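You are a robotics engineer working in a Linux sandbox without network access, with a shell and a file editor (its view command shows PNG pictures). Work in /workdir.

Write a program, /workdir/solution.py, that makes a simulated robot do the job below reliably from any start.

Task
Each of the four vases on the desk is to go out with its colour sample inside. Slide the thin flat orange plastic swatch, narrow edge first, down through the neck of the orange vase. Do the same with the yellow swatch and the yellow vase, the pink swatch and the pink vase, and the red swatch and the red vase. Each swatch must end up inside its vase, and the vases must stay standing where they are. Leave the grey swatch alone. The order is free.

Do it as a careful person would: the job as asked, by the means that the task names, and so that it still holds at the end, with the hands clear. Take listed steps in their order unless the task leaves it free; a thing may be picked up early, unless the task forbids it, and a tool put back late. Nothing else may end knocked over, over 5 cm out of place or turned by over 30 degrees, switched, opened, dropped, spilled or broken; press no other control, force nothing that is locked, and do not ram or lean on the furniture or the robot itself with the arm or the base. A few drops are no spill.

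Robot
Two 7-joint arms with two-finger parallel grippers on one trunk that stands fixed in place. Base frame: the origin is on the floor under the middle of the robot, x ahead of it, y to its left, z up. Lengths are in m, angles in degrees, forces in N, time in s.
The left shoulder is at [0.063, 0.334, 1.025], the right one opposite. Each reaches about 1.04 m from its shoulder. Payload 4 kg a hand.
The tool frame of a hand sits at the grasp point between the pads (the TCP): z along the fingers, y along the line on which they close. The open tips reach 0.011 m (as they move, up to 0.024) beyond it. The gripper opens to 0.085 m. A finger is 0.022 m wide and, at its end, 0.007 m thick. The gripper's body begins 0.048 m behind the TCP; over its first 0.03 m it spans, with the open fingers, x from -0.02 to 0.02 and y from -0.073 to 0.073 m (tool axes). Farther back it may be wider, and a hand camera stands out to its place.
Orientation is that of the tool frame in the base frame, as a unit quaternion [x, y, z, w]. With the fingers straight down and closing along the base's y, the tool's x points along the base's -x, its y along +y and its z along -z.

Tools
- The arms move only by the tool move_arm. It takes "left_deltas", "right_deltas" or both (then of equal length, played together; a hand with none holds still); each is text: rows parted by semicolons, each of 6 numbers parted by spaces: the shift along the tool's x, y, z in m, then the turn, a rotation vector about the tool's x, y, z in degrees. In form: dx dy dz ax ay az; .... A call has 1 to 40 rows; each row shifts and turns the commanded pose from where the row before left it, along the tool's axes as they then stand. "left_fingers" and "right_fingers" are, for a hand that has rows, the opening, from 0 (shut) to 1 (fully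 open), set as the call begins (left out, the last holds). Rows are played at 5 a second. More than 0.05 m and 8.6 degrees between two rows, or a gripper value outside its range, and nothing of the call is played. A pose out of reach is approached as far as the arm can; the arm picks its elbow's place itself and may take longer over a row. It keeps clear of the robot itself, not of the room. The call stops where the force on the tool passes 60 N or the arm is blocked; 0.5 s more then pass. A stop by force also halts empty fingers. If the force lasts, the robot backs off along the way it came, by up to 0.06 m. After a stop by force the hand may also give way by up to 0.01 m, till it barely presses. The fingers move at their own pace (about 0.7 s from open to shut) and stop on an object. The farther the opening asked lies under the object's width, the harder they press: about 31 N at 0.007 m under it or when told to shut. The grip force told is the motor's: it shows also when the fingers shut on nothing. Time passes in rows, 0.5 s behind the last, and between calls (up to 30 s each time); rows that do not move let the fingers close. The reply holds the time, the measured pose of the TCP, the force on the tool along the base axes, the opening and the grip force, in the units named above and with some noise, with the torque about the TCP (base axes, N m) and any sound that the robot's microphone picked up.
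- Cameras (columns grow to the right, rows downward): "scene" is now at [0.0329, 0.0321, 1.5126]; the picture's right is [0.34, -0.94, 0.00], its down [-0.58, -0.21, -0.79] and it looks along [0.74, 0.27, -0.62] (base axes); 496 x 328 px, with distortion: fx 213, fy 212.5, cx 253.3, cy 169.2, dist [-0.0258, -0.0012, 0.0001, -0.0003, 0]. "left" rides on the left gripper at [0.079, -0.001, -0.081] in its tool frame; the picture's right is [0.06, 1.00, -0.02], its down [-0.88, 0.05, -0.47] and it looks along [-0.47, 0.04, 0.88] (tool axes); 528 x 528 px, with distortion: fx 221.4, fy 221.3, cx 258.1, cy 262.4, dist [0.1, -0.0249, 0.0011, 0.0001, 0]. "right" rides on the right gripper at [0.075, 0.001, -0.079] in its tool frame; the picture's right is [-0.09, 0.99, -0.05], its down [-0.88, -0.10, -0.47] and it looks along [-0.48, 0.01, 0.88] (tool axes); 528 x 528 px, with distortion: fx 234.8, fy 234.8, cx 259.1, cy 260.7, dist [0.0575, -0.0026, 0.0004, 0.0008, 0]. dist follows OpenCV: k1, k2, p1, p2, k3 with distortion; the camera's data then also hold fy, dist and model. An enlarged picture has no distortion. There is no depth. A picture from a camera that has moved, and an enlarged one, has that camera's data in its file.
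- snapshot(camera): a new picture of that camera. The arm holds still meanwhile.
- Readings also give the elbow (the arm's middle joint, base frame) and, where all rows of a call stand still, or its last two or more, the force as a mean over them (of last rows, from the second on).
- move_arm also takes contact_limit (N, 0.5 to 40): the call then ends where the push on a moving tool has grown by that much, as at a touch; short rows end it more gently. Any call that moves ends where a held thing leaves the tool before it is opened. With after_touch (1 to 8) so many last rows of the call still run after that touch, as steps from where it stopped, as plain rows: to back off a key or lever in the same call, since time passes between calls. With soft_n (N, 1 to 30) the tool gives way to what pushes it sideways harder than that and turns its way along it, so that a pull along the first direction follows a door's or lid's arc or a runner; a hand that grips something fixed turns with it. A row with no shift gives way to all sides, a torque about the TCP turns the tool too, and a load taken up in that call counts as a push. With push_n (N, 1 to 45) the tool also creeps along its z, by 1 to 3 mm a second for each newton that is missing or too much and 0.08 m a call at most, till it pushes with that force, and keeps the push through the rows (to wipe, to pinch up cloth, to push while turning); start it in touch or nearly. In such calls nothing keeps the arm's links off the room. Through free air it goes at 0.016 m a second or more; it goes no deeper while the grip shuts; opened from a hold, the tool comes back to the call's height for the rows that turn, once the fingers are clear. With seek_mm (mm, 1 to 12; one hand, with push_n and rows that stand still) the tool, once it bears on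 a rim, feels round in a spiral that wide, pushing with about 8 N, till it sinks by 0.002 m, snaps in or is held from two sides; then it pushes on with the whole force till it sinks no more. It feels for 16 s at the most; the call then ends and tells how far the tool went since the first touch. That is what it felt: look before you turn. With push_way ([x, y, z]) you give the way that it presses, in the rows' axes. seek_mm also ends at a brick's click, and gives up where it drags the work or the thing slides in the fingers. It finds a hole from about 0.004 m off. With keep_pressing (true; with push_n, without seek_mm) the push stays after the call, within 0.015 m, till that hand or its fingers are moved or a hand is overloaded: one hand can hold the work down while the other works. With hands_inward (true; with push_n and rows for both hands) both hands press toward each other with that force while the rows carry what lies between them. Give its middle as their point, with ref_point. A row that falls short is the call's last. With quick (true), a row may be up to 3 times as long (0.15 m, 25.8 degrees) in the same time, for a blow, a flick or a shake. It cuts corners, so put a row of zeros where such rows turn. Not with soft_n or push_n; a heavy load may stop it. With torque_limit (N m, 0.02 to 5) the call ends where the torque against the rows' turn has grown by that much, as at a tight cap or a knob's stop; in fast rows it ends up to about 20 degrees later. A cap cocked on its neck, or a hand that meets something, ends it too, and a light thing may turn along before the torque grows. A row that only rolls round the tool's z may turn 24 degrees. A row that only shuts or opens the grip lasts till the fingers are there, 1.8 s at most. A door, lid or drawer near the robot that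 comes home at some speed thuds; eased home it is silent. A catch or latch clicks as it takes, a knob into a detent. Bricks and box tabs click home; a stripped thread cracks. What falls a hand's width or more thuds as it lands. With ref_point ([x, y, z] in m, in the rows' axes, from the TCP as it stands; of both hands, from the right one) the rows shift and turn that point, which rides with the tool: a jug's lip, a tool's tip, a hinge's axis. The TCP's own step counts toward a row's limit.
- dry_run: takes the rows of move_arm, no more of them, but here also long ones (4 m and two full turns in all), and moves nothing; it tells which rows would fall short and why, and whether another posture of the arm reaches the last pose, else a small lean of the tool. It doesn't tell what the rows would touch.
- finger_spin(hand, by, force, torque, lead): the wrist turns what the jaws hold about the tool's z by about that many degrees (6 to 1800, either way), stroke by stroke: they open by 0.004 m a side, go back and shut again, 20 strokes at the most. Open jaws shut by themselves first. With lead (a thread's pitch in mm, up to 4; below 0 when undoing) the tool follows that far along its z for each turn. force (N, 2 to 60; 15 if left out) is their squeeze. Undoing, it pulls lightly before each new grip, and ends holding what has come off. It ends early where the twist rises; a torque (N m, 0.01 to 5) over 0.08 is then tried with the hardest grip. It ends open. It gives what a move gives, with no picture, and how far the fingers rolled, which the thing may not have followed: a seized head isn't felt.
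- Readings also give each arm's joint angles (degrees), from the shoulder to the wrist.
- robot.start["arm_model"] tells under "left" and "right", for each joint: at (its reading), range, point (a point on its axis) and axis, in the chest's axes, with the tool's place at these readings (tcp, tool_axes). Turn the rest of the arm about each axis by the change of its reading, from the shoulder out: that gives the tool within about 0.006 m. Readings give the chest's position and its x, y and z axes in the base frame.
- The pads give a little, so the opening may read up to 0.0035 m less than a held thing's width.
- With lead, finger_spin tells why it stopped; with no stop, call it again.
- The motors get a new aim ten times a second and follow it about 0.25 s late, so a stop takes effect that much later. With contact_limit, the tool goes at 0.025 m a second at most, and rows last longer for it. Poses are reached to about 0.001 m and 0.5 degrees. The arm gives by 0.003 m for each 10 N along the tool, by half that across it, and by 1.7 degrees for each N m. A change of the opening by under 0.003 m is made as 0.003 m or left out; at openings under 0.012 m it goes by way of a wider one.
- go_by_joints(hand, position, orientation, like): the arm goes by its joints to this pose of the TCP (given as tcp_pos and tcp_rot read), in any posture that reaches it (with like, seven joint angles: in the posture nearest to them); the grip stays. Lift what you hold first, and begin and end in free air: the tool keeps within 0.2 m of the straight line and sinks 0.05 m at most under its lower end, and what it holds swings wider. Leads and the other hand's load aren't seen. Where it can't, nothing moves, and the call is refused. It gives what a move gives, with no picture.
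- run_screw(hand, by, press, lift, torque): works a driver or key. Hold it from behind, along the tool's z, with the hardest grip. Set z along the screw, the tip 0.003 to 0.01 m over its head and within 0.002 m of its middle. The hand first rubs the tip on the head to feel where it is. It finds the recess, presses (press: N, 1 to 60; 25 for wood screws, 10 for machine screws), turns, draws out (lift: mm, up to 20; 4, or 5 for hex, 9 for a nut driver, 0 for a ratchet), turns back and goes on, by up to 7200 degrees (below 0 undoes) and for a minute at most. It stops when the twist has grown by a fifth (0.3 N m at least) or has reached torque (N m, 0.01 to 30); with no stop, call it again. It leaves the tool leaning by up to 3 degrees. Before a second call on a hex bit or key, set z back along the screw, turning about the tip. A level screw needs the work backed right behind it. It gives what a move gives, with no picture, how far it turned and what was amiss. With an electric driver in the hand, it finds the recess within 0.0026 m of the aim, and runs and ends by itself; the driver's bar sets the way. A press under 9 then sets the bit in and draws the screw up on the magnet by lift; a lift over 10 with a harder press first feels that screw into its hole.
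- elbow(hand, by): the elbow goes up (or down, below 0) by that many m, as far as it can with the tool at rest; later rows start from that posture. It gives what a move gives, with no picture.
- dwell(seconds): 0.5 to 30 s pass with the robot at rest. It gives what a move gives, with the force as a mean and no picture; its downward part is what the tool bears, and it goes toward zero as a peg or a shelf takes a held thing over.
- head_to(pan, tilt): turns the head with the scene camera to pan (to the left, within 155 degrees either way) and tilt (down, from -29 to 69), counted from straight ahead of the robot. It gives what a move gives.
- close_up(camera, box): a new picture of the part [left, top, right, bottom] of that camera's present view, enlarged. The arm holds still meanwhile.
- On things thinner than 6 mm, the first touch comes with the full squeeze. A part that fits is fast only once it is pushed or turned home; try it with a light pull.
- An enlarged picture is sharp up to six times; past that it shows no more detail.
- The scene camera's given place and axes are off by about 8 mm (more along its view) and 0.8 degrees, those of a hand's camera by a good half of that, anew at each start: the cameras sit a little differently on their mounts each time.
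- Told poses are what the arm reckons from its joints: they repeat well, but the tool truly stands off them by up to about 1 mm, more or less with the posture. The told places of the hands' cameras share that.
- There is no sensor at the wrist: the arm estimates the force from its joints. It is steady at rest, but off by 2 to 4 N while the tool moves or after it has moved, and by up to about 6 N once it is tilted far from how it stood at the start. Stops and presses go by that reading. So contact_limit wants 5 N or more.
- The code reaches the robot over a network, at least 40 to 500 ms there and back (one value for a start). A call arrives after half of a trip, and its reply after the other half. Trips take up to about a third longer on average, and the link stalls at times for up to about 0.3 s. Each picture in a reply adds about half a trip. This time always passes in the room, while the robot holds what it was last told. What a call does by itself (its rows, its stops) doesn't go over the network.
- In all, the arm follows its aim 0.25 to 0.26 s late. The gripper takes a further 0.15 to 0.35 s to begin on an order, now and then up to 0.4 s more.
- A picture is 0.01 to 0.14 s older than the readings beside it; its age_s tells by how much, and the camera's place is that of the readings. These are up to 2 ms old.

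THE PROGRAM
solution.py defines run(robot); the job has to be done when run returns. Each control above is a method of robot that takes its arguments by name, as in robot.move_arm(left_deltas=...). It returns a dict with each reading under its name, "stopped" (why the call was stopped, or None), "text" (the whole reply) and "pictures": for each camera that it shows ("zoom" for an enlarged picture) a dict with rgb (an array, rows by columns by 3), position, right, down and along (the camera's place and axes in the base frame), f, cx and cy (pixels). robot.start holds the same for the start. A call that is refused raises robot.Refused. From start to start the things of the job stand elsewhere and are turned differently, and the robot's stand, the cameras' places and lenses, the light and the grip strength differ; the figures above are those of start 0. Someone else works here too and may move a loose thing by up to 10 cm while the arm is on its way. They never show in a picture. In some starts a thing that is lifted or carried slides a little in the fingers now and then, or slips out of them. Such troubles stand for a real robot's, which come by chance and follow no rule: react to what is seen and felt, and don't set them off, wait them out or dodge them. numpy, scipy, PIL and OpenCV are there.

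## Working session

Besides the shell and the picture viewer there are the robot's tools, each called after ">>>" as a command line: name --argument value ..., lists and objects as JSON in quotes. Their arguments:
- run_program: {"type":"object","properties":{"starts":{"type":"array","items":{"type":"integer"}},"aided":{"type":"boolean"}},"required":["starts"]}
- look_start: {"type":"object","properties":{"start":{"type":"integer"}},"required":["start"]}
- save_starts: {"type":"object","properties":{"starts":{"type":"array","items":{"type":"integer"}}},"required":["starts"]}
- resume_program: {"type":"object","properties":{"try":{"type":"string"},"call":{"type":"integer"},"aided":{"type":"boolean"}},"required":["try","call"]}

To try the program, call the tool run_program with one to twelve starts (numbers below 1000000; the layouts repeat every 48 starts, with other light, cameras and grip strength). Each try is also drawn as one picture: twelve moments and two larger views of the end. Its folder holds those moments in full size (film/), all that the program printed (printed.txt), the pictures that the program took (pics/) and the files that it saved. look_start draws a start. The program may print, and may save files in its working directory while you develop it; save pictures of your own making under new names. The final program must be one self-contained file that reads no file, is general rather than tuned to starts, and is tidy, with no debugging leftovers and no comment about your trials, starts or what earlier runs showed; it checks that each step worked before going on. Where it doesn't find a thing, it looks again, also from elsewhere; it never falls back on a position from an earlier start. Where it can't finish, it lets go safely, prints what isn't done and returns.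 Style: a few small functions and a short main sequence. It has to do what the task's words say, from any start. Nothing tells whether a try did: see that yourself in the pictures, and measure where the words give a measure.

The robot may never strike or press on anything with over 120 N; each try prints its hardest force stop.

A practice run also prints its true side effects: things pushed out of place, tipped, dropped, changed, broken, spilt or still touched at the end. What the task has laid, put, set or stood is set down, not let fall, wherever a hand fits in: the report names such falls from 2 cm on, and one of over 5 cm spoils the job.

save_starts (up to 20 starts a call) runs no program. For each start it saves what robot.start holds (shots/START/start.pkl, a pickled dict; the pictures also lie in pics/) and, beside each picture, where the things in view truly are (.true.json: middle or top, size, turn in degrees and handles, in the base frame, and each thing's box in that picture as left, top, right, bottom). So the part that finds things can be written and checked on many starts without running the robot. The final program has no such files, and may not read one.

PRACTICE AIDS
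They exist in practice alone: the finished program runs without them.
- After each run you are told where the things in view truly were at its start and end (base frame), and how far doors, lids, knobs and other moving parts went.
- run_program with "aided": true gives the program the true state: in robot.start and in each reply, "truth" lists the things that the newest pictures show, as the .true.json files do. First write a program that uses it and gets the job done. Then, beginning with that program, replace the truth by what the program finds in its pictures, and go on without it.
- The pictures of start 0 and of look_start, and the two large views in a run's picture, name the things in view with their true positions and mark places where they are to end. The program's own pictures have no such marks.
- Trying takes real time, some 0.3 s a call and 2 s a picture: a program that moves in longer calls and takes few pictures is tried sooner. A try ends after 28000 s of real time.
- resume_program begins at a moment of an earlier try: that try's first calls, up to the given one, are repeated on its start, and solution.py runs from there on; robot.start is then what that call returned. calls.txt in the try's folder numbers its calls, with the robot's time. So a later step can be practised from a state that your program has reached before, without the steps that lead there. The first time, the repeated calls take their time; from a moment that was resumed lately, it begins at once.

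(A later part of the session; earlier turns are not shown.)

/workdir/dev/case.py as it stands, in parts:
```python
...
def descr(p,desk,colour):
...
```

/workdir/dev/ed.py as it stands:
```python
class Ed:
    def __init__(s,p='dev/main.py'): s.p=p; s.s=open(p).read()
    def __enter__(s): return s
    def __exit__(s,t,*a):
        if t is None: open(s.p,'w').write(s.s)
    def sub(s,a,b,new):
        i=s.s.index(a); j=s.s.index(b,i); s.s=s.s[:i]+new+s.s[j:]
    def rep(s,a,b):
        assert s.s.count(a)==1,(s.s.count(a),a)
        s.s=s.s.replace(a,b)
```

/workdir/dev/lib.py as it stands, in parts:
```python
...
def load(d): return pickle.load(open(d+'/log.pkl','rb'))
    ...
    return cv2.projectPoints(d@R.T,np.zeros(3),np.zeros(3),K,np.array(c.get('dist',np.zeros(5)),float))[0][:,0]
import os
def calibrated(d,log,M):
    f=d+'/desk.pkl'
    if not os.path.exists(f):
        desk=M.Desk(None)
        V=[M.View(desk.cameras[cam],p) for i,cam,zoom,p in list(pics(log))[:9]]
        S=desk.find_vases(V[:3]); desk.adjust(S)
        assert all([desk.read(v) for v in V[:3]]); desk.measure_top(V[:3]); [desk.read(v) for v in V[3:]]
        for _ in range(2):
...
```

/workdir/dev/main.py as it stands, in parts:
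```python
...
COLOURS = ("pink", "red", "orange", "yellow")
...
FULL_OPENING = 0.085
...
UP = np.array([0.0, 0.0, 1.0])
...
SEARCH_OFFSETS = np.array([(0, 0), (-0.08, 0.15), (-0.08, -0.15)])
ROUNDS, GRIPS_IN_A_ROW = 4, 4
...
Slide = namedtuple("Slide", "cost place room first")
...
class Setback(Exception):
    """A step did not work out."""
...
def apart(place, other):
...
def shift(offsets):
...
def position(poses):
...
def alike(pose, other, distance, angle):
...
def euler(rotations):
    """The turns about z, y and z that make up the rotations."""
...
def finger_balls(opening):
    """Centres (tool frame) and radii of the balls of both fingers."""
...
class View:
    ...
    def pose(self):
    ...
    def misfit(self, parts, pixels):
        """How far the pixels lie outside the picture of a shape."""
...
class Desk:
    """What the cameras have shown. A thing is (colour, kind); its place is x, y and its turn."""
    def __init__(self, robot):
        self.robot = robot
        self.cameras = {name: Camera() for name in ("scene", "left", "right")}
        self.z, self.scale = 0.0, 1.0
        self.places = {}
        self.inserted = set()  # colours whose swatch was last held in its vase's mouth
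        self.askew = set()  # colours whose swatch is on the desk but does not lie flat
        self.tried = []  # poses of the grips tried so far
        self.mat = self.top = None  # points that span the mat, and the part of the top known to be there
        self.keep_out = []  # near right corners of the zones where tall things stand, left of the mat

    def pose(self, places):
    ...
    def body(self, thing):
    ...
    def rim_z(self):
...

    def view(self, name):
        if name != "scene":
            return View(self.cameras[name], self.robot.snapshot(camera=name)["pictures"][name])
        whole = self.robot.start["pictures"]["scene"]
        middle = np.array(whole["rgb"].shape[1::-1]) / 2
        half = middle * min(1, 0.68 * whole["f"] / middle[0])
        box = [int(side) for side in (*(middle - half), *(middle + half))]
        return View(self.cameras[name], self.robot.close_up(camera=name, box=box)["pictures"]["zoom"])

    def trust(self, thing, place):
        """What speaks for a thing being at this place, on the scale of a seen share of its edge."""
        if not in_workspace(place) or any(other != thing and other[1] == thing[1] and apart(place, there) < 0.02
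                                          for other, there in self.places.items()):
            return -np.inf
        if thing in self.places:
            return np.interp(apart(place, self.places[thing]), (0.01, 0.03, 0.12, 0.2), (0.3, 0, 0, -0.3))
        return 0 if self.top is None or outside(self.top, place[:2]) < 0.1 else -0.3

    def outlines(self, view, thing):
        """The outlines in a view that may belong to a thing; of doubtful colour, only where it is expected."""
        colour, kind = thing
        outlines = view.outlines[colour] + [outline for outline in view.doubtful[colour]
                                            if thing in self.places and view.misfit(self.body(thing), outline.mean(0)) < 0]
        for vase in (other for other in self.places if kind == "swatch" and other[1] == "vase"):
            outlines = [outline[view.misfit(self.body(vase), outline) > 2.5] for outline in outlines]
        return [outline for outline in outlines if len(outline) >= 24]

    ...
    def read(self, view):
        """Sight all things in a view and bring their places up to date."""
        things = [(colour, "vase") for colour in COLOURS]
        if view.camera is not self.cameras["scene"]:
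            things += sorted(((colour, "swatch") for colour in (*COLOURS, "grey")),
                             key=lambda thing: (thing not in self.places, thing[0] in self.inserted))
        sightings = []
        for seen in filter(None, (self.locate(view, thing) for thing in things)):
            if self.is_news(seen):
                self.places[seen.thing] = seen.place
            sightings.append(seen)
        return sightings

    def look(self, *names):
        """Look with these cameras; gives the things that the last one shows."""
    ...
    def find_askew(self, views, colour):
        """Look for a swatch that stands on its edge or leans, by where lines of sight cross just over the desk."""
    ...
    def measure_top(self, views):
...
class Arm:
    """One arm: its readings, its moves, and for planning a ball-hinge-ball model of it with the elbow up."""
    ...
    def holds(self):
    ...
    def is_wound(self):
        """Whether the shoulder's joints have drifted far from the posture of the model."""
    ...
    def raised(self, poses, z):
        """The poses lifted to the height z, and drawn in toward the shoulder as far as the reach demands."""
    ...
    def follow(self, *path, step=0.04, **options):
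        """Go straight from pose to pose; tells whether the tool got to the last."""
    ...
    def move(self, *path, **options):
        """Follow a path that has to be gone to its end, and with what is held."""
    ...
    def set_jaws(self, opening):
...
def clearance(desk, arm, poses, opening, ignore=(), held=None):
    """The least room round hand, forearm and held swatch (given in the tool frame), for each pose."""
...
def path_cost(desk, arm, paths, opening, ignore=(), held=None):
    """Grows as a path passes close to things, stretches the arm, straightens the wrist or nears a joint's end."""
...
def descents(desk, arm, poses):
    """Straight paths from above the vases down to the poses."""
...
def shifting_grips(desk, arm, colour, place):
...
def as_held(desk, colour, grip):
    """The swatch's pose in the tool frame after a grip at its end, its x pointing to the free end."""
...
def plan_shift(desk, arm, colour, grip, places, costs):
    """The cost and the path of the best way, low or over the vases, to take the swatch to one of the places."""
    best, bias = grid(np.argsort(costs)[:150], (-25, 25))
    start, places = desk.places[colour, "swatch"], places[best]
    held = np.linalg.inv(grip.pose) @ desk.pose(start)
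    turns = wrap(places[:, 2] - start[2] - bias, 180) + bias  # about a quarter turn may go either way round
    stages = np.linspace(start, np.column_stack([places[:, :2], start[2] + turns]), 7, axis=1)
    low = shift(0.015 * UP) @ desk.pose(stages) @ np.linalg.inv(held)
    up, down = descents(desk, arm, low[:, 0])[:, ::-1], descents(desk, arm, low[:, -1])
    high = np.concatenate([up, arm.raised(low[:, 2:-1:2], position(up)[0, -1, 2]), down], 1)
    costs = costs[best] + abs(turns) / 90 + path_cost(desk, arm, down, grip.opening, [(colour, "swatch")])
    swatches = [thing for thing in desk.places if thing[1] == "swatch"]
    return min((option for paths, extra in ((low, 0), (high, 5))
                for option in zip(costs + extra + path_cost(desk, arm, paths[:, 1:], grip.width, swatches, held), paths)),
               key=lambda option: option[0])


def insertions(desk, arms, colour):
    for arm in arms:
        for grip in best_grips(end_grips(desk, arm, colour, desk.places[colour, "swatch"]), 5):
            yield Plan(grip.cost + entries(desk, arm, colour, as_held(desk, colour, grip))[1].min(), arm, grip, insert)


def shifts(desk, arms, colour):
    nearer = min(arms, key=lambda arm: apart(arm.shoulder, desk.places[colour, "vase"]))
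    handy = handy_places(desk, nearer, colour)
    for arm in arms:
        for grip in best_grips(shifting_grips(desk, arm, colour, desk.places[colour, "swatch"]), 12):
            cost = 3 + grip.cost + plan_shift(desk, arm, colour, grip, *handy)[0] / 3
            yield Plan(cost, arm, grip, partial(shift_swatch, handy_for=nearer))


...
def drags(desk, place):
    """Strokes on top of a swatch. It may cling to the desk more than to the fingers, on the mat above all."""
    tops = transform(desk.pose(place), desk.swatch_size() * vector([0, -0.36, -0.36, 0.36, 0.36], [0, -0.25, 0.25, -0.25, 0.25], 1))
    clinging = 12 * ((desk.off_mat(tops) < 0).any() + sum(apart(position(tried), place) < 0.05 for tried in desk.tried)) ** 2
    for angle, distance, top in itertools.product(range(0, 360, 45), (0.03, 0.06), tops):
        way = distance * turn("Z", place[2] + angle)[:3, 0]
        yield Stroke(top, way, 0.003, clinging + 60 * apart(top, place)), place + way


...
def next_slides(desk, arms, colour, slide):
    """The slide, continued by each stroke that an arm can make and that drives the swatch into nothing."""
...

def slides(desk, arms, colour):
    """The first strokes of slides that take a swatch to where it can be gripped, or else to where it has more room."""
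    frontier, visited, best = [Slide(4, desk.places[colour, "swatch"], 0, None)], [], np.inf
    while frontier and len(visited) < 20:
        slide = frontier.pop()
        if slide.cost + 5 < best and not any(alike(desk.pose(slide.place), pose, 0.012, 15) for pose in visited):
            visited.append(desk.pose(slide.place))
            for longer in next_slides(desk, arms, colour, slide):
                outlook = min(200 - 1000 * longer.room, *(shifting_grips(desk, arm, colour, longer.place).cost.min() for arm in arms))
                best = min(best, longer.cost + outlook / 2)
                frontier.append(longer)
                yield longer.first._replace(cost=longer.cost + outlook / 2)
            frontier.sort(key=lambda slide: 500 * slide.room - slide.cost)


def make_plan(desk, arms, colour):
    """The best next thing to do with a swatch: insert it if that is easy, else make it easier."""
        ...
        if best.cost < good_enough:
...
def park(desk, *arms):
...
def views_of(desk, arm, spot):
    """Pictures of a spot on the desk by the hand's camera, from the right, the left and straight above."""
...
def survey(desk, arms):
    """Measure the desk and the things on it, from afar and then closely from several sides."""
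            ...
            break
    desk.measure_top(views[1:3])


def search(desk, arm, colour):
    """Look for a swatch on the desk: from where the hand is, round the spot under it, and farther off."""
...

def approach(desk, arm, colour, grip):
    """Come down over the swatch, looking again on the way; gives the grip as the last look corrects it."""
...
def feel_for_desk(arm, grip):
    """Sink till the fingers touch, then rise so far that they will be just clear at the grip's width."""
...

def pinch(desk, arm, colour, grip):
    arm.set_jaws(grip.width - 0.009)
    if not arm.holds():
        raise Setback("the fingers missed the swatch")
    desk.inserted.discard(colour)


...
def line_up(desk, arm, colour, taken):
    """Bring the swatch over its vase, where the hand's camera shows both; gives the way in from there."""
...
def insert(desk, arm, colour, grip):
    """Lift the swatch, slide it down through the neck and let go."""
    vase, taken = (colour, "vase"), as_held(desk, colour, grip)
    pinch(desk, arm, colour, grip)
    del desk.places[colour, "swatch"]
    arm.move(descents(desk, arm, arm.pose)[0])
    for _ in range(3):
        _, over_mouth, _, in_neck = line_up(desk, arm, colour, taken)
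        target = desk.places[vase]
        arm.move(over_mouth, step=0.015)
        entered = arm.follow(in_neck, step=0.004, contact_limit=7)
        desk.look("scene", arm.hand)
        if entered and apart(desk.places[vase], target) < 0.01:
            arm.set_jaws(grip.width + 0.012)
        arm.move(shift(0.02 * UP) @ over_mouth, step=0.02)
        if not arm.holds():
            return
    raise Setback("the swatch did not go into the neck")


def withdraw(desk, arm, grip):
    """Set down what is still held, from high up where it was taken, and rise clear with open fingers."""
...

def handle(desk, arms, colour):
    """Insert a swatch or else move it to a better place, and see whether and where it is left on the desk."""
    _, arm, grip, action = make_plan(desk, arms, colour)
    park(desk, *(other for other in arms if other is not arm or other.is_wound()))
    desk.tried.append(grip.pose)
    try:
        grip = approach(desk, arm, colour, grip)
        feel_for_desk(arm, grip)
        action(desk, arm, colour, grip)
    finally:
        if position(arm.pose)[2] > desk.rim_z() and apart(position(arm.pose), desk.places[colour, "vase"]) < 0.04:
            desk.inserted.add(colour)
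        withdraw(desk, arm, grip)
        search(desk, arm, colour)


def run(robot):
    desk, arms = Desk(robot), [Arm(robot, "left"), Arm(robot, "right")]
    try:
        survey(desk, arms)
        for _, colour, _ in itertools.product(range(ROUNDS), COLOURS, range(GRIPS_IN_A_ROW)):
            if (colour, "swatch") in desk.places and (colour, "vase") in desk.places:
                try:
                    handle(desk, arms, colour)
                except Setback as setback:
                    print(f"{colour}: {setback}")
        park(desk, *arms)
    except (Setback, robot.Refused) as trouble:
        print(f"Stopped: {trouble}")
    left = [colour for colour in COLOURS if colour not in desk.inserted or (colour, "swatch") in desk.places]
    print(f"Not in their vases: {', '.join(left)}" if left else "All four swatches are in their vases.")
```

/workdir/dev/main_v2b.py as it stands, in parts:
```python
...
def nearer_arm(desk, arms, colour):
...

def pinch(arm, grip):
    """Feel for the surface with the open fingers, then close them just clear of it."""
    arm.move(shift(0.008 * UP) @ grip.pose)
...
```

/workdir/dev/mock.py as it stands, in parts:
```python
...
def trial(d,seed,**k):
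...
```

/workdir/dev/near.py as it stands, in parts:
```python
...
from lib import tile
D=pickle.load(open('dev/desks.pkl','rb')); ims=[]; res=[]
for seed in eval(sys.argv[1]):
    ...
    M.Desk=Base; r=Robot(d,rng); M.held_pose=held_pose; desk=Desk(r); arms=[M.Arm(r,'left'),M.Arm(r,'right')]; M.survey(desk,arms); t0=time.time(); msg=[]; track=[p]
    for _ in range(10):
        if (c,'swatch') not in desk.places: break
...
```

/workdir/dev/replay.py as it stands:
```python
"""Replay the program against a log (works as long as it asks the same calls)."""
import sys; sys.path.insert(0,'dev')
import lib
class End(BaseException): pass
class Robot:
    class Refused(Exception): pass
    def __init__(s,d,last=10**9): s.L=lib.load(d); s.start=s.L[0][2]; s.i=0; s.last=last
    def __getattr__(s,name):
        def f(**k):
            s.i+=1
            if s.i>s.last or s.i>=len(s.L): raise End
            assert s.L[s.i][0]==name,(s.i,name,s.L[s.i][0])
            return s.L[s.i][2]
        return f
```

```bash
cd /workdir && export OMP_NUM_THREADS=1 && PYTHONPATH=dev python - <<'E'
from ed import Ed
with Ed('dev/near.py') as e:
    e.rep("D=pickle.load(","""import os
if os.environ.get('V'):
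    from case import descr
    _mp=M.make_plan
    def mp(desk,arms,c):
        p=_mp(desk,arms,c); print(desk.places[c,'swatch'],descr(p,desk,c),'| shift',round(min([q.cost for q in M.shifts(desk,arms,c)],default=np.inf),1),'grip',round(min(M.shifting_grips(desk,a,c,desk.places[c,'swatch']).cost.min() for a in arms),1)); return p
    M.make_plan=mp
D=pickle.load(""")
E
(V=1 timeout 500 python dev/near.py "[70]" /tmp/m.png > /tmp/a.txt &  V=1 timeout 500 python dev/near.py "[44]" /tmp/m2.png > /tmp/b.txt; wait); cut -c1-200 /tmp/a.txt /tmp/b.txt | sed 's/  */ /g; s/array//'
```

```text
[ 0.743 -0.479 173.74 ] slide_swatch right c10.3 g1.0 head60 tilt40 roll0 (([-0.007, -0.06 , 0. ]), 0.003) at [-0.022 0.014 0.03 ] | shift inf grip inf
[ 0.743 -0.479 173.74 ] slide_swatch right c16.8 g3.8 head60 tilt50 roll0 (([-0.04 , 0.004, 0. ]), 0) at [-0.044 0.01 0.024] | shift inf grip inf
[ 0.712 -0.475 173.74 ] slide_swatch right c11.2 g2.4 head60 tilt40 roll0 (([-0.047, -0.038, 0. ]), 0.003) at [-0.022 0.014 0.03 ] | shift inf grip 10.3
[ 0.712 -0.475 173.74 ] slide_swatch right c21.6 g7.9 head60 tilt50 roll45 (([-0.025, 0.003, 0. ]), 0) at [-0.047 0.011 0.025] | shift inf grip 10.3
[ 0.695 -0.474 173.743] slide_swatch right c19.9 g6.6 head45 tilt50 roll90 (([ 0.025, -0.003, 0. ]), 0) at [0.058 0.011 0.021] | shift inf grip 11.1
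[ 0.712 -0.475 173.745] slide_swatch right c22.7 g9.0 head60 tilt-50 roll-135 (([-0.025, 0.003, 0. ]), 0) at [-0.047 0.011 0.025] | shift inf grip 10.4
[ 0.696 -0.474 173.745] slide_swatch right c20.4 g7.0 head60 tilt50 roll90 (([ 0.025, -0.003, 0. ]), 0) at [0.055 0.013 0.021] | shift inf grip 11.0
[ 0.712 -0.475 173.747] slide_swatch right c24.3 g10.7 head60 tilt50 roll45 (([-0.025, 0.003, 0. ]), 0) at [-0.047 0.011 0.025] | shift inf grip 10.4
[ 0.696 -0.474 173.748] slide_swatch right c20.5 g7.1 head15 tilt50 roll45 (([ 0.025, -0.003, 0. ]), 0) at [0.058 0.006 0.025] | shift inf grip 11.0
[ 0.712 -0.475 173.747] slide_swatch right c24.1 g10.5 head45 tilt45 roll90 (([-0.025, 0.003, 0. ]), 0) at [-0.041 0.009 0.022] | shift inf grip 10.5
70 28 False dist 63 cpu 80 room 6 oT oE oT oE oE oE oE oE oE oE set() 
[1]
[ 0.814 0.276 174.453] slide_swatch left c41.5 g11.4 head-30 tilt15 roll0 (([0.006, 0.06 , 0. ]), 0.003) at [-0.029 -0.006 0.03 ] | shift inf grip inf
[ 0.814 0.276 174.453] slide_swatch left c80.5 g14.4 head-30 tilt15 roll0 (([0.006, 0.06 , 0. ]), 0.003) at [-0.029 -0.006 0.03 ] | shift inf grip inf
[ 0.814 0.276 174.453] slide_swatch left c96.8 g12.5 head60 tilt50 roll90 (([0.002, 0.025, 0. ]), 0) at [-0.017 0.042 0.021] | shift inf grip inf
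[ 0.81 0.284 192.231] slide_swatch left c65.3 g15.8 head-60 tilt30 roll-45 (([-0.013, 0.059, 0. ]), 0) at [-0.026 0.027 0.027] | shift inf grip inf
[ 0.801 0.303 254.809] slide_swatch left c60.6 g12.2 head-45 tilt-15 roll-90 (([ 0.058, -0.016, 0. ]), 0) at [-0.023 -0.029 0.025] | shift inf grip inf
[ 0.818 0.293 192.237] slide_swatch left c45.3 g17.9 head-75 tilt-35 roll-90 (([-0.005, 0.024, 0. ]), 0) at [0. 0.021 0.024] | shift inf grip inf
[ 0.815 0.309 192.237] slide_swatch left c35.7 g1.5 head-45 tilt20 roll-45 (([ 0.005, -0.024, 0. ]), 0) at [-0.028 -0.027 0.027] | shift inf grip 25.6
[ 0.812 0.3 174.295] slide_swatch left c64.7 g17.1 head-60 tilt25 roll-45 (([0.006, 0.06 , 0. ]), 0) at [-0.026 0.028 0.027] | shift inf grip inf
[ 0.808 0.32 236.867] slide_swatch left c28.8 g9.1 head15 tilt15 roll-45 (([ 0.05 , -0.033, 0. ]), 0) at [-0.03 -0.027 0.027] | shift inf grip inf
[ 0.822 0.305 174.293] slide_swatch left c23.0 g10.5 head-60 tilt30 roll-45 (([0.002, 0.025, 0. ]), 0) at [-0.025 0.027 0.027] | shift 26.9 grip 11.7
44 3 False dist 68 cpu 106 room 0 pT pT pE pE pE pE pE pE pE pE set() 
[1]
```

```bash
cd /workdir && export OMP_NUM_THREADS=1 && PYTHONPATH=dev python - <<'E'
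from ed import Ed
with Ed() as e:
    e.rep("sum(apart(position(tried), place) < 0.05 for tried in desk.tried)) ** 2","desk.tries_near(place)) ** 2")
    e.rep("    def view(self, name):","    def tries_near(self, place):\n        return sum(apart(position(tried), place) < 0.06 for tried in self.tried)\n\n    def view(self, name):")
    e.sub("def slides(","def make_plan(",'''def outlook(desk, arms, colour, slide):
    """What it costs to grip and lift the swatch after a slide; where it can't be done, the less room the more."""
    costs = [shifting_grips(desk, arm, colour, slide.place).cost.min() / 2 for arm in arms if slide.room > 0.046 * desk.scale]
    return min([100 - 500 * slide.room, *costs])


def slides(desk, arms, colour):
    """The first strokes of slides that take a swatch to where it is easier to grip."""
    place = desk.places[colour, "swatch"]
    frontier, visited, best = [Slide(4 + 2 * desk.tries_near(place), place, 0, None)], [], np.inf
    while frontier and len(visited) < 20:
        slide = frontier.pop()
        if slide.cost + 5 < best and not any(alike(desk.pose(slide.place), pose, 0.012, 15) for pose in visited):
            visited.append(desk.pose(slide.place))
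            for longer in next_slides(desk, arms, colour, slide):
                plan = longer.first._replace(cost=longer.cost + outlook(desk, arms, colour, longer))
                best = min(best, plan.cost)
                frontier.append(longer)
                yield plan
            frontier.sort(key=lambda slide: 500 * slide.room - slide.cost)


''')
with Ed('dev/near.py') as e:
    e.rep("range(10)","range(14)")
E
(timeout 1500 python dev/near.py "range(0,60)" /tmp/m.png > /tmp/a.txt &  timeout 1500 python dev/near.py "range(60,120)" /tmp/m2.png > /tmp/b.txt; wait); cut -c1-200 /tmp/a.txt /tmp/b.txt
```

```text
Still running in the background as job /tmp/bash_jobs.1000/16979d2714a0 (pid 7410).
```

```bash
cd /workdir && export OMP_NUM_THREADS=1 && python - <<'E'
import sys; sys.path.insert(0,'dev')
import replay, main_v2d as M, numpy as np
np.set_printoptions(suppress=True, linewidth=200, precision=3)
src=open('dev/stress.py').read(); exec(src,M.__dict__)
ps=M.plan_shift
def f(desk,arm,colour,grip,places,costs):
    r=ps(desk,arm,colour,grip,places,costs)
    print(R.i,desk.places[colour,'swatch'],'grip',round(grip.cost,1),M.position(grip.pose),M.euler(grip.pose[:3,:3]).round(),round(grip.width,3),len(places),costs.min().round(1),r[0], desk.places[colour,'vase'][:2]); return r
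M.plan_shift=f
R=replay.Robot('runs/017_start61',64)
try: M.run(R)
except replay.End: pass
E
```

```text
  DROP at 8
pink: test drop 8
44 [ 0.789  0.319 89.802] grip 0.8 [0.793 0.319 0.745] [ -0. 171. 180.] 0.066 100 1.1 inf [0.688 0.106]
44 [ 0.789  0.319 89.802] grip 0.9 [0.794 0.319 0.745] [ -0. 174. 180.] 0.066 100 1.1 inf [0.688 0.106]
44 [ 0.789  0.319 89.802] grip 1.1 [0.792 0.319 0.745] [ -0. 168. 180.] 0.066 100 1.1 10.108372006315506 [0.688 0.106]
44 [ 0.789  0.319 89.802] grip 1.4 [0.795 0.319 0.744] [ -0. 177. 180.] 0.066 100 1.1 inf [0.688 0.106]
44 [ 0.789  0.319 89.802] grip 2.1 [0.791 0.319 0.746] [ -0. 165. 180.] 0.066 100 1.1 8.97532083092551 [0.688 0.106]
44 [ 0.789  0.319 89.802] grip 4.0 [0.79  0.319 0.746] [ -0. 162. 180.] 0.066 100 1.1 4.079281654124385 [0.688 0.106]
44 [ 0.789  0.319 89.802] grip 4.3 [0.789 0.319 0.744] [ -0. 180. 180.] 0.066 100 1.1 inf [0.688 0.106]
44 [ 0.789  0.319 89.802] grip 6.8 [0.789 0.319 0.746] [ -0. 159. 180.] 0.066 100 1.1 5.173150050230603 [0.688 0.106]
44 [ 0.789  0.319 89.802] grip 10.1 [0.786 0.339 0.752] [-70. 141. 180.] 0.028 100 1.1 1.9599581474485968 [0.688 0.106]
44 [ 0.789  0.319 89.802] grip 10.6 [0.786 0.338 0.752] [-70. 144. 180.] 0.028 100 1.1 1.9599581474485968 [0.688 0.106]
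44 [ 0.789  0.319 89.802] grip 11.3 [0.786 0.337 0.752] [-70. 147. 180.] 0.028 100 1.1 1.9599581474485968 [0.688 0.106]
44 [ 0.789  0.319 89.802] grip 12.1 [0.787 0.335 0.752] [-70. 150. 180.] 0.028 100 1.1 1.9599581474485968 [0.688 0.106]
58 [ 0.786  0.314 89.12 ] grip 1.1 [0.789 0.315 0.745] [ -1. 168. 180.] 0.066 85 1.1 inf [0.688 0.106]
```

```bash
cat /tmp/bash_jobs.1000/16979d2714a0/stdout /tmp/bash_jobs.1000/16979d2714a0/stderr | cut -c1-200
```

```text
25 22 False dist 55 cpu 38 room 0 rT rT rT rE rE rE {"the swatch can't be reached where it lies"} 
28 3 True dist 94 cpu 79 room 2 pE pE pE pE pE pE pE p0 p0 set() 
29 4 True dist 76 cpu 100 room -12 rE rE rE rE rE rE rE rE rE rE rE r0 r0 set() (['<module>', 'handle', 'withdraw', 'touch_down'], array([0.689, 0.123, 0.718]), array([  50.,  165., -180.]), [('pink',
41 3 False dist 59 cpu 17 room 1 rT rT rT rE {"the swatch can't be reached where it lies"} 
44 3 True dist 68 cpu 110 room 1 pT pT pE pE pE pE pE pE pE pE p10 p0 set() 
[ 2 10 23 15  5  1  1  0  0  1  0  0  1  1]
64 22 True dist 46 cpu 22 room -2 pT pE p0 set() (['<module>', 'handle', 'slide_swatch'], array([0.642, 0.398, 0.767]), array([-15., 130.,   0.]), [])
[ 0 11 28 13  6  1  1]
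```

```bash
cd /workdir && export OMP_NUM_THREADS=1 && V=1 timeout 500 python dev/near.py "[29]" /tmp/m.png | sed 's/  */ /g; s/array//g' | cut -c1-300
```

```text
[ 0.824 0.332 47.737] slide_swatch left c26.4 g3.9 head-60 tilt-35 roll-90 (([ 0.019, -0.017, 0. ]), 0) at [0.024 0.036 0.024] | shift inf grip 24.5
[ 0.826 0.323 28.794] slide_swatch left c23.4 g7.1 head-60 tilt30 roll-45 (([ 0.012, -0.022, 0. ]), 0) at [0.025 0.029 0.027] | shift inf grip 13.3
[0.826 0.313 9.684] slide_swatch left c21.8 g5.3 head60 tilt35 roll90 (([-0.004, 0.025, 0. ]), 0) at [ 0.017 -0.034 0.024] | shift 40.8 grip 18.7
[ 0.82 0.32 28.627] slide_swatch left c59.5 g18.2 head-60 tilt25 roll-45 (([ 0.019, -0.035, 0. ]), 0) at [0.025 0.027 0.027] | shift inf grip 23.6
[ 0.82 0.305 -10.737] slide_swatch left c46.0 g4.6 head60 tilt35 roll45 (([-0.007, -0.039, 0. ]), 0) at [0.023 0.024 0.027] | shift inf grip inf
[ 0.811 0.294 -50.095] slide_swatch left c31.5 g5.6 head45 tilt25 roll45 (([0.046, 0.038, 0. ]), 0) at [ 0.024 -0.027 0.027] | shift inf grip inf
[ 0.823 0.31 16.31 ] slide_swatch left c35.3 g6.2 head45 tilt35 roll45 (([-0.007, 0.024, 0. ]), 0) at [ 0.02 -0.032 0.027] | shift 41.1 grip 16.0
[ 0.816 0.316 35.254] slide_swatch left c75.1 g9.8 head-60 tilt30 roll-45 (([-0.014, 0.02 , 0. ]), 0) at [ 0.025 -0.027 0.027] | shift inf grip 29.8
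[ 0.808 0.32 54.204] slide_swatch left c63.8 g21.9 head-60 tilt-45 roll-90 (([ 0.049, -0.035, 0. ]), 0) at [0.027 0.039 0.022] | shift inf grip inf
[ 0.821 0.305 -12.186] slide_swatch left c43.1 g5.2 head60 tilt30 roll45 (([0.013, 0.059, 0. ]), 0) at [ 0.024 -0.03 0.027] | shift inf grip 25.4
[ 0.821 0.325 54.279] slide_swatch left c50.7 g11.1 head-60 tilt-40 roll-90 (([ 0.02 , -0.015, 0. ]), 0) at [0.026 0.037 0.023] | shift inf grip inf
[ 0.825 0.316 35.17 ] shift_swatch left c27.6 g12.0 head35 tilt15 roll0 at [ 0.022 -0. 0.026] | shift 27.6 grip 12.0
[ 0.675 0.106 50. ] insert left c0.3 g0.3 head50 tilt30 roll0 at [-0.025 0. 0.026] | shift 4.7 grip 0.1
29 4 True dist 76 cpu 76 room -12 rE rE rE rE rE rE rE rE rE rE rE r0 r0 set() (['<module>', 'handle', 'withdraw', 'touch_down'], ([0.689, 0.123, 0.718]), ([ 50., 165., -180.]), [('pink', 'vase')])
[0 0 0 0 0 0 0 0 0 0 0 0 0 1]
```

```bash
cd /workdir && export OMP_NUM_THREADS=1 && PYTHONPATH=dev python - <<'E'
from ed import Ed
with Ed() as e:
    e.sub("    low = shift(0.015 * UP) @ desk.pose(stages)","    swatches = [",'''    on_desk = desk.pose(stages) @ np.linalg.inv(held)
    low = shift(0.015 * UP) @ on_desk
    up, down = descents(desk, arm, low[:, 0])[:, ::-1], descents(desk, arm, low[:, -1])
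    high = np.concatenate([up, arm.raised(low[:, 2:-1:2], position(up)[0, -1, 2]), down], 1)
    landing = path_cost(desk, arm, descents(desk, arm, on_desk[:, -1]), grip.opening, [(colour, "swatch")])
    costs = costs[best] + abs(turns) / 90 + landing
''')
    e.rep('''        self.inserted = set()  # colours whose swatch was last held in its vase's mouth
''','''        self.surveyed = False
        self.done = set()  # colours whose swatch was let go in its vase's neck, and then not seen on the desk
        self.sought = None  # the swatch that is being searched for
''')
    e.rep("(0.3, 0, 0, -0.3))","(0.3, 0, 0, -1 if self.surveyed else -0.3))")
    e.sub('''        """The outlines in a view that may belong''',"        for vase in (other",'''        """The outlines in a view that may belong to a thing; of doubtful colour, only where it is expected or sought."""
        colour, kind = thing
        outlines = view.outlines[colour] + [
            outline for outline in view.doubtful[colour]
            if (view.misfit(self.body(thing), outline.mean(0)) < 0 if thing in self.places else thing == self.sought)]
''')
    e.rep('''            things += sorted(((colour, "swatch") for colour in (*COLOURS, "grey")),
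                             key=lambda thing: (thing not in self.places, thing[0] in self.inserted))
''','''            things += sorted(((colour, "swatch") for colour in (*COLOURS, "grey") if colour not in self.done),
                             key=lambda thing: thing not in self.places)
''')
    e.rep("    desk.measure_top(views[1:3])\n","    desk.measure_top(views[1:3])\n    desk.surveyed = True\n")
    e.sub("def search(","def approach(",'''def search(desk, arm, colour, spots):
    """Look for a swatch on the desk: from where the hand is, then round one spot after the other."""
    desk.sought = swatch = (colour, "swatch")
    desk.places.pop(swatch, None)
    desk.askew.discard(colour)
    desk.look("scene", arm.hand)
    views, seen = (view for spot in spots for view in views_of(desk, arm, spot)), []
    while swatch not in desk.places and (view := next(views, None)):
        desk.read(view)
        seen.append(view)
        if swatch not in desk.places and len(seen) >= 3:
            desk.find_askew(seen, colour)
    desk.sought = None


''')
    e.sub('''    """Lift the swatch, slide it down''',"def withdraw(",'''    """Lift the swatch, slide it down through the neck and let go."""
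    vase, taken = (colour, "vase"), as_held(desk, colour, grip)
    pinch(arm, grip)
    del desk.places[colour, "swatch"]
    arm.move(descents(desk, arm, arm.pose)[0])
    for _ in range(3):
        _, over_mouth, _, in_neck = line_up(desk, arm, colour, taken)
        target = desk.places[vase]
        arm.move(over_mouth, step=0.015)
        entered = arm.follow(in_neck, step=0.004, contact_limit=7)
        desk.look("scene", arm.hand)
        if entered and apart(desk.places[vase], target) < 0.01:
            arm.set_jaws(grip.width + 0.012)
        arm.move(shift(0.02 * UP) @ over_mouth, step=0.02)
        if not arm.holds():
            return
    raise Setback("the swatch did not go into the neck")


''')
    e.rep("def pinch(desk, arm, colour, grip):","def pinch(arm, grip):")
    e.rep("    pinch(desk, arm, colour, grip)\n","    pinch(arm, grip)\n")
    e.rep("    desk.inserted.discard(colour)\n","")
    e.rep('''    nearer = min(arms, key=lambda arm: apart(arm.shoulder, desk.places[colour, "vase"]))
''','''    nearer = nearer_arm(arms, desk.places[colour, "vase"])
''')
    e.rep("def insertions(",'''def nearer_arm(arms, place):
    return min(arms, key=lambda arm: apart(arm.shoulder, place))


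def insertions(''')
    e.s=e.s[:e.s.index("def handle(")]+'''def handle(desk, arms, colour):
    """Insert a swatch or else move it to a better place, and see whether and where it is left on the desk."""
    _, arm, grip, action = make_plan(desk, arms, colour)
    park(desk, *(other for other in arms if other is not arm or other.is_wound()))
    desk.tried.append(grip.pose)
    inserted = False
    try:
        grip = approach(desk, arm, colour, grip)
        feel_for_desk(arm, grip)
        action(desk, arm, colour, grip)
        inserted = action is insert
    finally:
        withdraw(desk, arm, grip)
        search(desk, arm, colour, [desk.places[colour, "vase"]] if inserted else position(arm.pose)[:2] + SEARCH_OFFSETS)
    if inserted and (colour, "swatch") not in desk.places:
        desk.done.add(colour)


def work_on(desk, arms, colour):
    """Look for a swatch if it is missing, and handle it a few times at most till it is in its vase."""
    if (colour, "swatch") not in desk.places:
        park(desk, *arms)
        vase = desk.places[colour, "vase"]
        search(desk, nearer_arm(arms, vase), colour, vase[:2] + (0.12, 0) + SEARCH_OFFSETS)
    for _ in range(GRIPS_IN_A_ROW):
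        if (colour, "swatch") in desk.places:
            try:
                handle(desk, arms, colour)
            except (Setback, desk.robot.Refused) as setback:
                print(f"{colour}: {setback}")


def report(desk):
    for colour in COLOURS:
        if (colour, "swatch") in desk.places:
            print(f"Not done: the {colour} swatch is still on the desk.")
        elif colour not in desk.done:
            print(f"Not done for certain: the {colour} swatch was not let go in its vase and is nowhere in sight.")
    if len(desk.done) == len(COLOURS):
        print("All four swatches are in their vases.")


def run(robot):
    desk, arms = Desk(robot), [Arm(robot, "left"), Arm(robot, "right")]
    try:
        survey(desk, arms)
        for colour in COLOURS * ROUNDS:
            if colour not in desk.done and (colour, "vase") in desk.places:
                work_on(desk, arms, colour)
        park(desk, *arms)
    except (Setback, robot.Refused) as trouble:
        print(f"Stopped: {trouble}")
    report(desk)
'''
E
grep -n "inserted" dev/main.py; (timeout 570 python dev/mock.py qms "[1,2]" > /tmp/a.txt &  timeout 570 python dev/mock.py qs "[0,3]" > /tmp/b.txt; wait); cut -c1-250 /tmp/a.txt /tmp/b.txt
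```

```text
1048:    inserted = False
1053:        inserted = action is insert
1056:        search(desk, arm, colour, [desk.places[colour, "vase"]] if inserted else position(arm.pose)[:2] + SEARCH_OFFSETS)
1057:    if inserted and (colour, "swatch") not in desk.places:
34 of 34
0 13 3 t 369 cpu 83 room 2 p0 pT r0 o0 y0 | slip FALL ['pink: the swatch slipped out', 'pink: the arm has no clear way'] 
33 of 34
```

```bash
cd /workdir && export OMP_NUM_THREADS=1 && python - <<'E' 2>&1 | sed 's/  */ /g; s/array//g' | cut -c1-220 | head -50
import sys; sys.path.insert(0,'dev')
from mock import *
from case import descr
import traceback
_mp=M.make_plan
def mp(desk,arms,c):
    p=_mp(desk,arms,c); print(c,desk.places[c,'swatch'],descr(p,desk,c)); return p
M.make_plan=mp
_t=M.travel
def t(desk,arm,goals,*a,**k):
    try: return _t(desk,arm,goals,*a,**k)
    except M.Setback as e:
        print('  FAIL',e,[f.name for f in traceback.extract_stack()[-3:-1]],M.position(arm.pose),M.position(goals[0]),'rim',round(desk.rim_z(),3),'room here',M.clearance(desk,arm,arm.pose,.085).round(3),'goal',M.clearance(desk,arm,goals[0],.085).round(3),M.clearance(desk,arm,goals[0],0).round(3)); raise
M.travel=t
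D=pickle.load(open('dev/desks.pkl','rb'))
r,msgs,cpu=trial(copy.deepcopy(D[13]),13,pslip=.05)
E
```

```text
pink [ 0.853 0.231 11.691] insert left c0.4 g0.4 head12 tilt20 roll0 at [-0.02 0. 0.026]
 FAIL the swatch slipped out ['insert', 'line_up'] [0.684 0.103 0.958] [0.692 0.105 0.958] rim 0.85 room here 0.095 goal 0.095 0.083
pink [ 0.683 0.172 -1.255] slide_swatch right c12.3 g3.4 head15 tilt45 roll0 (([-0.06 , 0.001, 0. ]), 0.003) at [-0.033 0.004 0.029]
pink [ 0.683 0.172 -1.255] insert right c12.9 g12.9 head-1 tilt50 roll0 at [-0.034 0. 0.024]
 FAIL the arm has no clear way ['handle', 'approach'] [0.59 0.179 0.93 ] [0.649 0.173 0.93 ] rim 0.85 room here 0.002 goal -0.002 0.008
pink [ 0.683 0.172 -1.255] insert right c15.9 g15.9 head-1 tilt50 roll0 at [-0.034 0. 0.024]
 FAIL the arm has no clear way ['handle', 'approach'] [0.59 0.179 0.93 ] [0.649 0.173 0.93 ] rim 0.85 room here 0.002 goal -0.002 0.008
red [ 0.841 0.312 175.052] insert left c0.4 g0.4 head-5 tilt20 roll0 at [ 0.02 -0. 0.026]
orange [ 0.818 -0.266 2.866] insert right c0.3 g0.3 head3 tilt25 roll0 at [-0.023 0. 0.026]
yellow [ 0.775 -0.499 30.84 ] insert right c0.3 g0.3 head31 tilt30 roll0 at [-0.025 -0. 0.026]
pink [ 0.683 0.172 -1.255] insert right c18.9 g18.9 head-1 tilt50 roll0 at [-0.034 0. 0.024]
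 FAIL the arm has no clear way ['handle', 'approach'] [ 0.546 -0.133 1.043] [0.649 0.173 0.93 ] rim 0.85 room here 0.184 goal -0.002 0.008
pink [ 0.683 0.172 -1.255] insert right c19.7 g19.7 head-1 tilt35 roll0 at [-0.027 0. 0.026]
 FAIL the arm has no clear way ['handle', 'approach'] [ 0.546 -0.133 1.043] [0.656 0.173 0.93 ] rim 0.85 room here 0.184 goal -0.002 0.008
pink [ 0.683 0.172 -1.255] insert right c21.9 g21.9 head-1 tilt50 roll0 at [-0.034 0. 0.024]
 FAIL the arm has no clear way ['handle', 'approach'] [ 0.546 -0.133 1.043] [0.649 0.173 0.93 ] rim 0.85 room here 0.184 goal -0.002 0.008
pink [ 0.683 0.172 -1.255] insert right c22.7 g22.7 head-1 tilt35 roll0 at [-0.027 0. 0.026]
 FAIL the arm has no clear way ['handle', 'approach'] [ 0.546 -0.133 1.043] [0.656 0.173 0.93 ] rim 0.85 room here 0.184 goal -0.002 0.008
pink [ 0.683 0.172 -1.255] insert right c24.9 g24.9 head-1 tilt50 roll0 at [-0.034 0. 0.024]
 FAIL the arm has no clear way ['handle', 'approach'] [ 0.546 -0.133 1.043] [0.649 0.173 0.93 ] rim 0.85 room here 0.184 goal -0.002 0.008
pink [ 0.683 0.172 -1.255] insert right c25.7 g25.7 head-1 tilt35 roll0 at [-0.027 0. 0.026]
 FAIL the arm has no clear way ['handle', 'approach'] [ 0.546 -0.133 1.043] [0.656 0.173 0.93 ] rim 0.85 room here 0.184 goal -0.002 0.008
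pink [ 0.683 0.172 -1.255] insert right c27.9 g27.9 head-1 tilt50 roll0 at [-0.034 0. 0.024]
 FAIL the arm has no clear way ['handle', 'approach'] [ 0.546 -0.133 1.043] [0.649 0.173 0.93 ] rim 0.85 room here 0.184 goal -0.002 0.008
pink [ 0.683 0.172 -1.255] insert right c28.7 g28.7 head-1 tilt35 roll0 at [-0.027 0. 0.026]
 FAIL the arm has no clear way ['handle', 'approach'] [ 0.546 -0.133 1.043] [0.656 0.173 0.93 ] rim 0.85 room here 0.184 goal -0.002 0.008
pink [ 0.683 0.172 -1.255] insert right c30.9 g30.9 head-1 tilt50 roll0 at [-0.034 0. 0.024]
 FAIL the arm has no clear way ['handle', 'approach'] [ 0.546 -0.133 1.043] [0.649 0.173 0.93 ] rim 0.85 room here 0.184 goal -0.002 0.008
pink [ 0.683 0.172 -1.255] insert right c31.7 g31.7 head-1 tilt35 roll0 at [-0.027 0. 0.026]
 FAIL the arm has no clear way ['handle', 'approach'] [ 0.546 -0.133 1.043] [0.656 0.173 0.93 ] rim 0.85 room here 0.184 goal -0.002 0.008
pink [ 0.683 0.172 -1.255] insert right c33.9 g33.9 head-1 tilt50 roll0 at [-0.034 0. 0.024]
 FAIL the arm has no clear way ['handle', 'approach'] [ 0.546 -0.133 1.043] [0.649 0.173 0.93 ] rim 0.85 room here 0.184 goal -0.002 0.008
pink [ 0.683 0.172 -1.255] insert right c34.7 g34.7 head-1 tilt35 roll0 at [-0.027 0. 0.026]
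 FAIL the arm has no clear way ['handle', 'approach'] [ 0.546 -0.133 1.043] [0.656 0.173 0.93 ] rim 0.85 room here 0.184 goal -0.002 0.008
```

```bash
cd /workdir && export OMP_NUM_THREADS=1 && PYTHONPATH=dev python - <<'E'
from ed import Ed
with Ed() as e:
    e.rep('''    fingers, finger_radii = finger_balls(opening)
''','''    aloft = position(poses)[..., 2] > desk.rim_z() + 0.07  # where the jaws may be opened wide for the camera
    fingers, finger_radii = finger_balls(np.where(aloft, FULL_OPENING, opening))
''')
E
cp dev/main.py dev/main_v2e.py; (timeout 570 python dev/mock.py qms "[4,5]" > /tmp/a.txt &  timeout 570 python dev/mock.py qs "[0,6]" > /tmp/b.txt; wait); cut -c1-250 /tmp/a.txt /tmp/b.txt; cat dev/main.py dev/rec.py dev/stress.py > solution.py
```

```text
34 of 34
34 of 34
```

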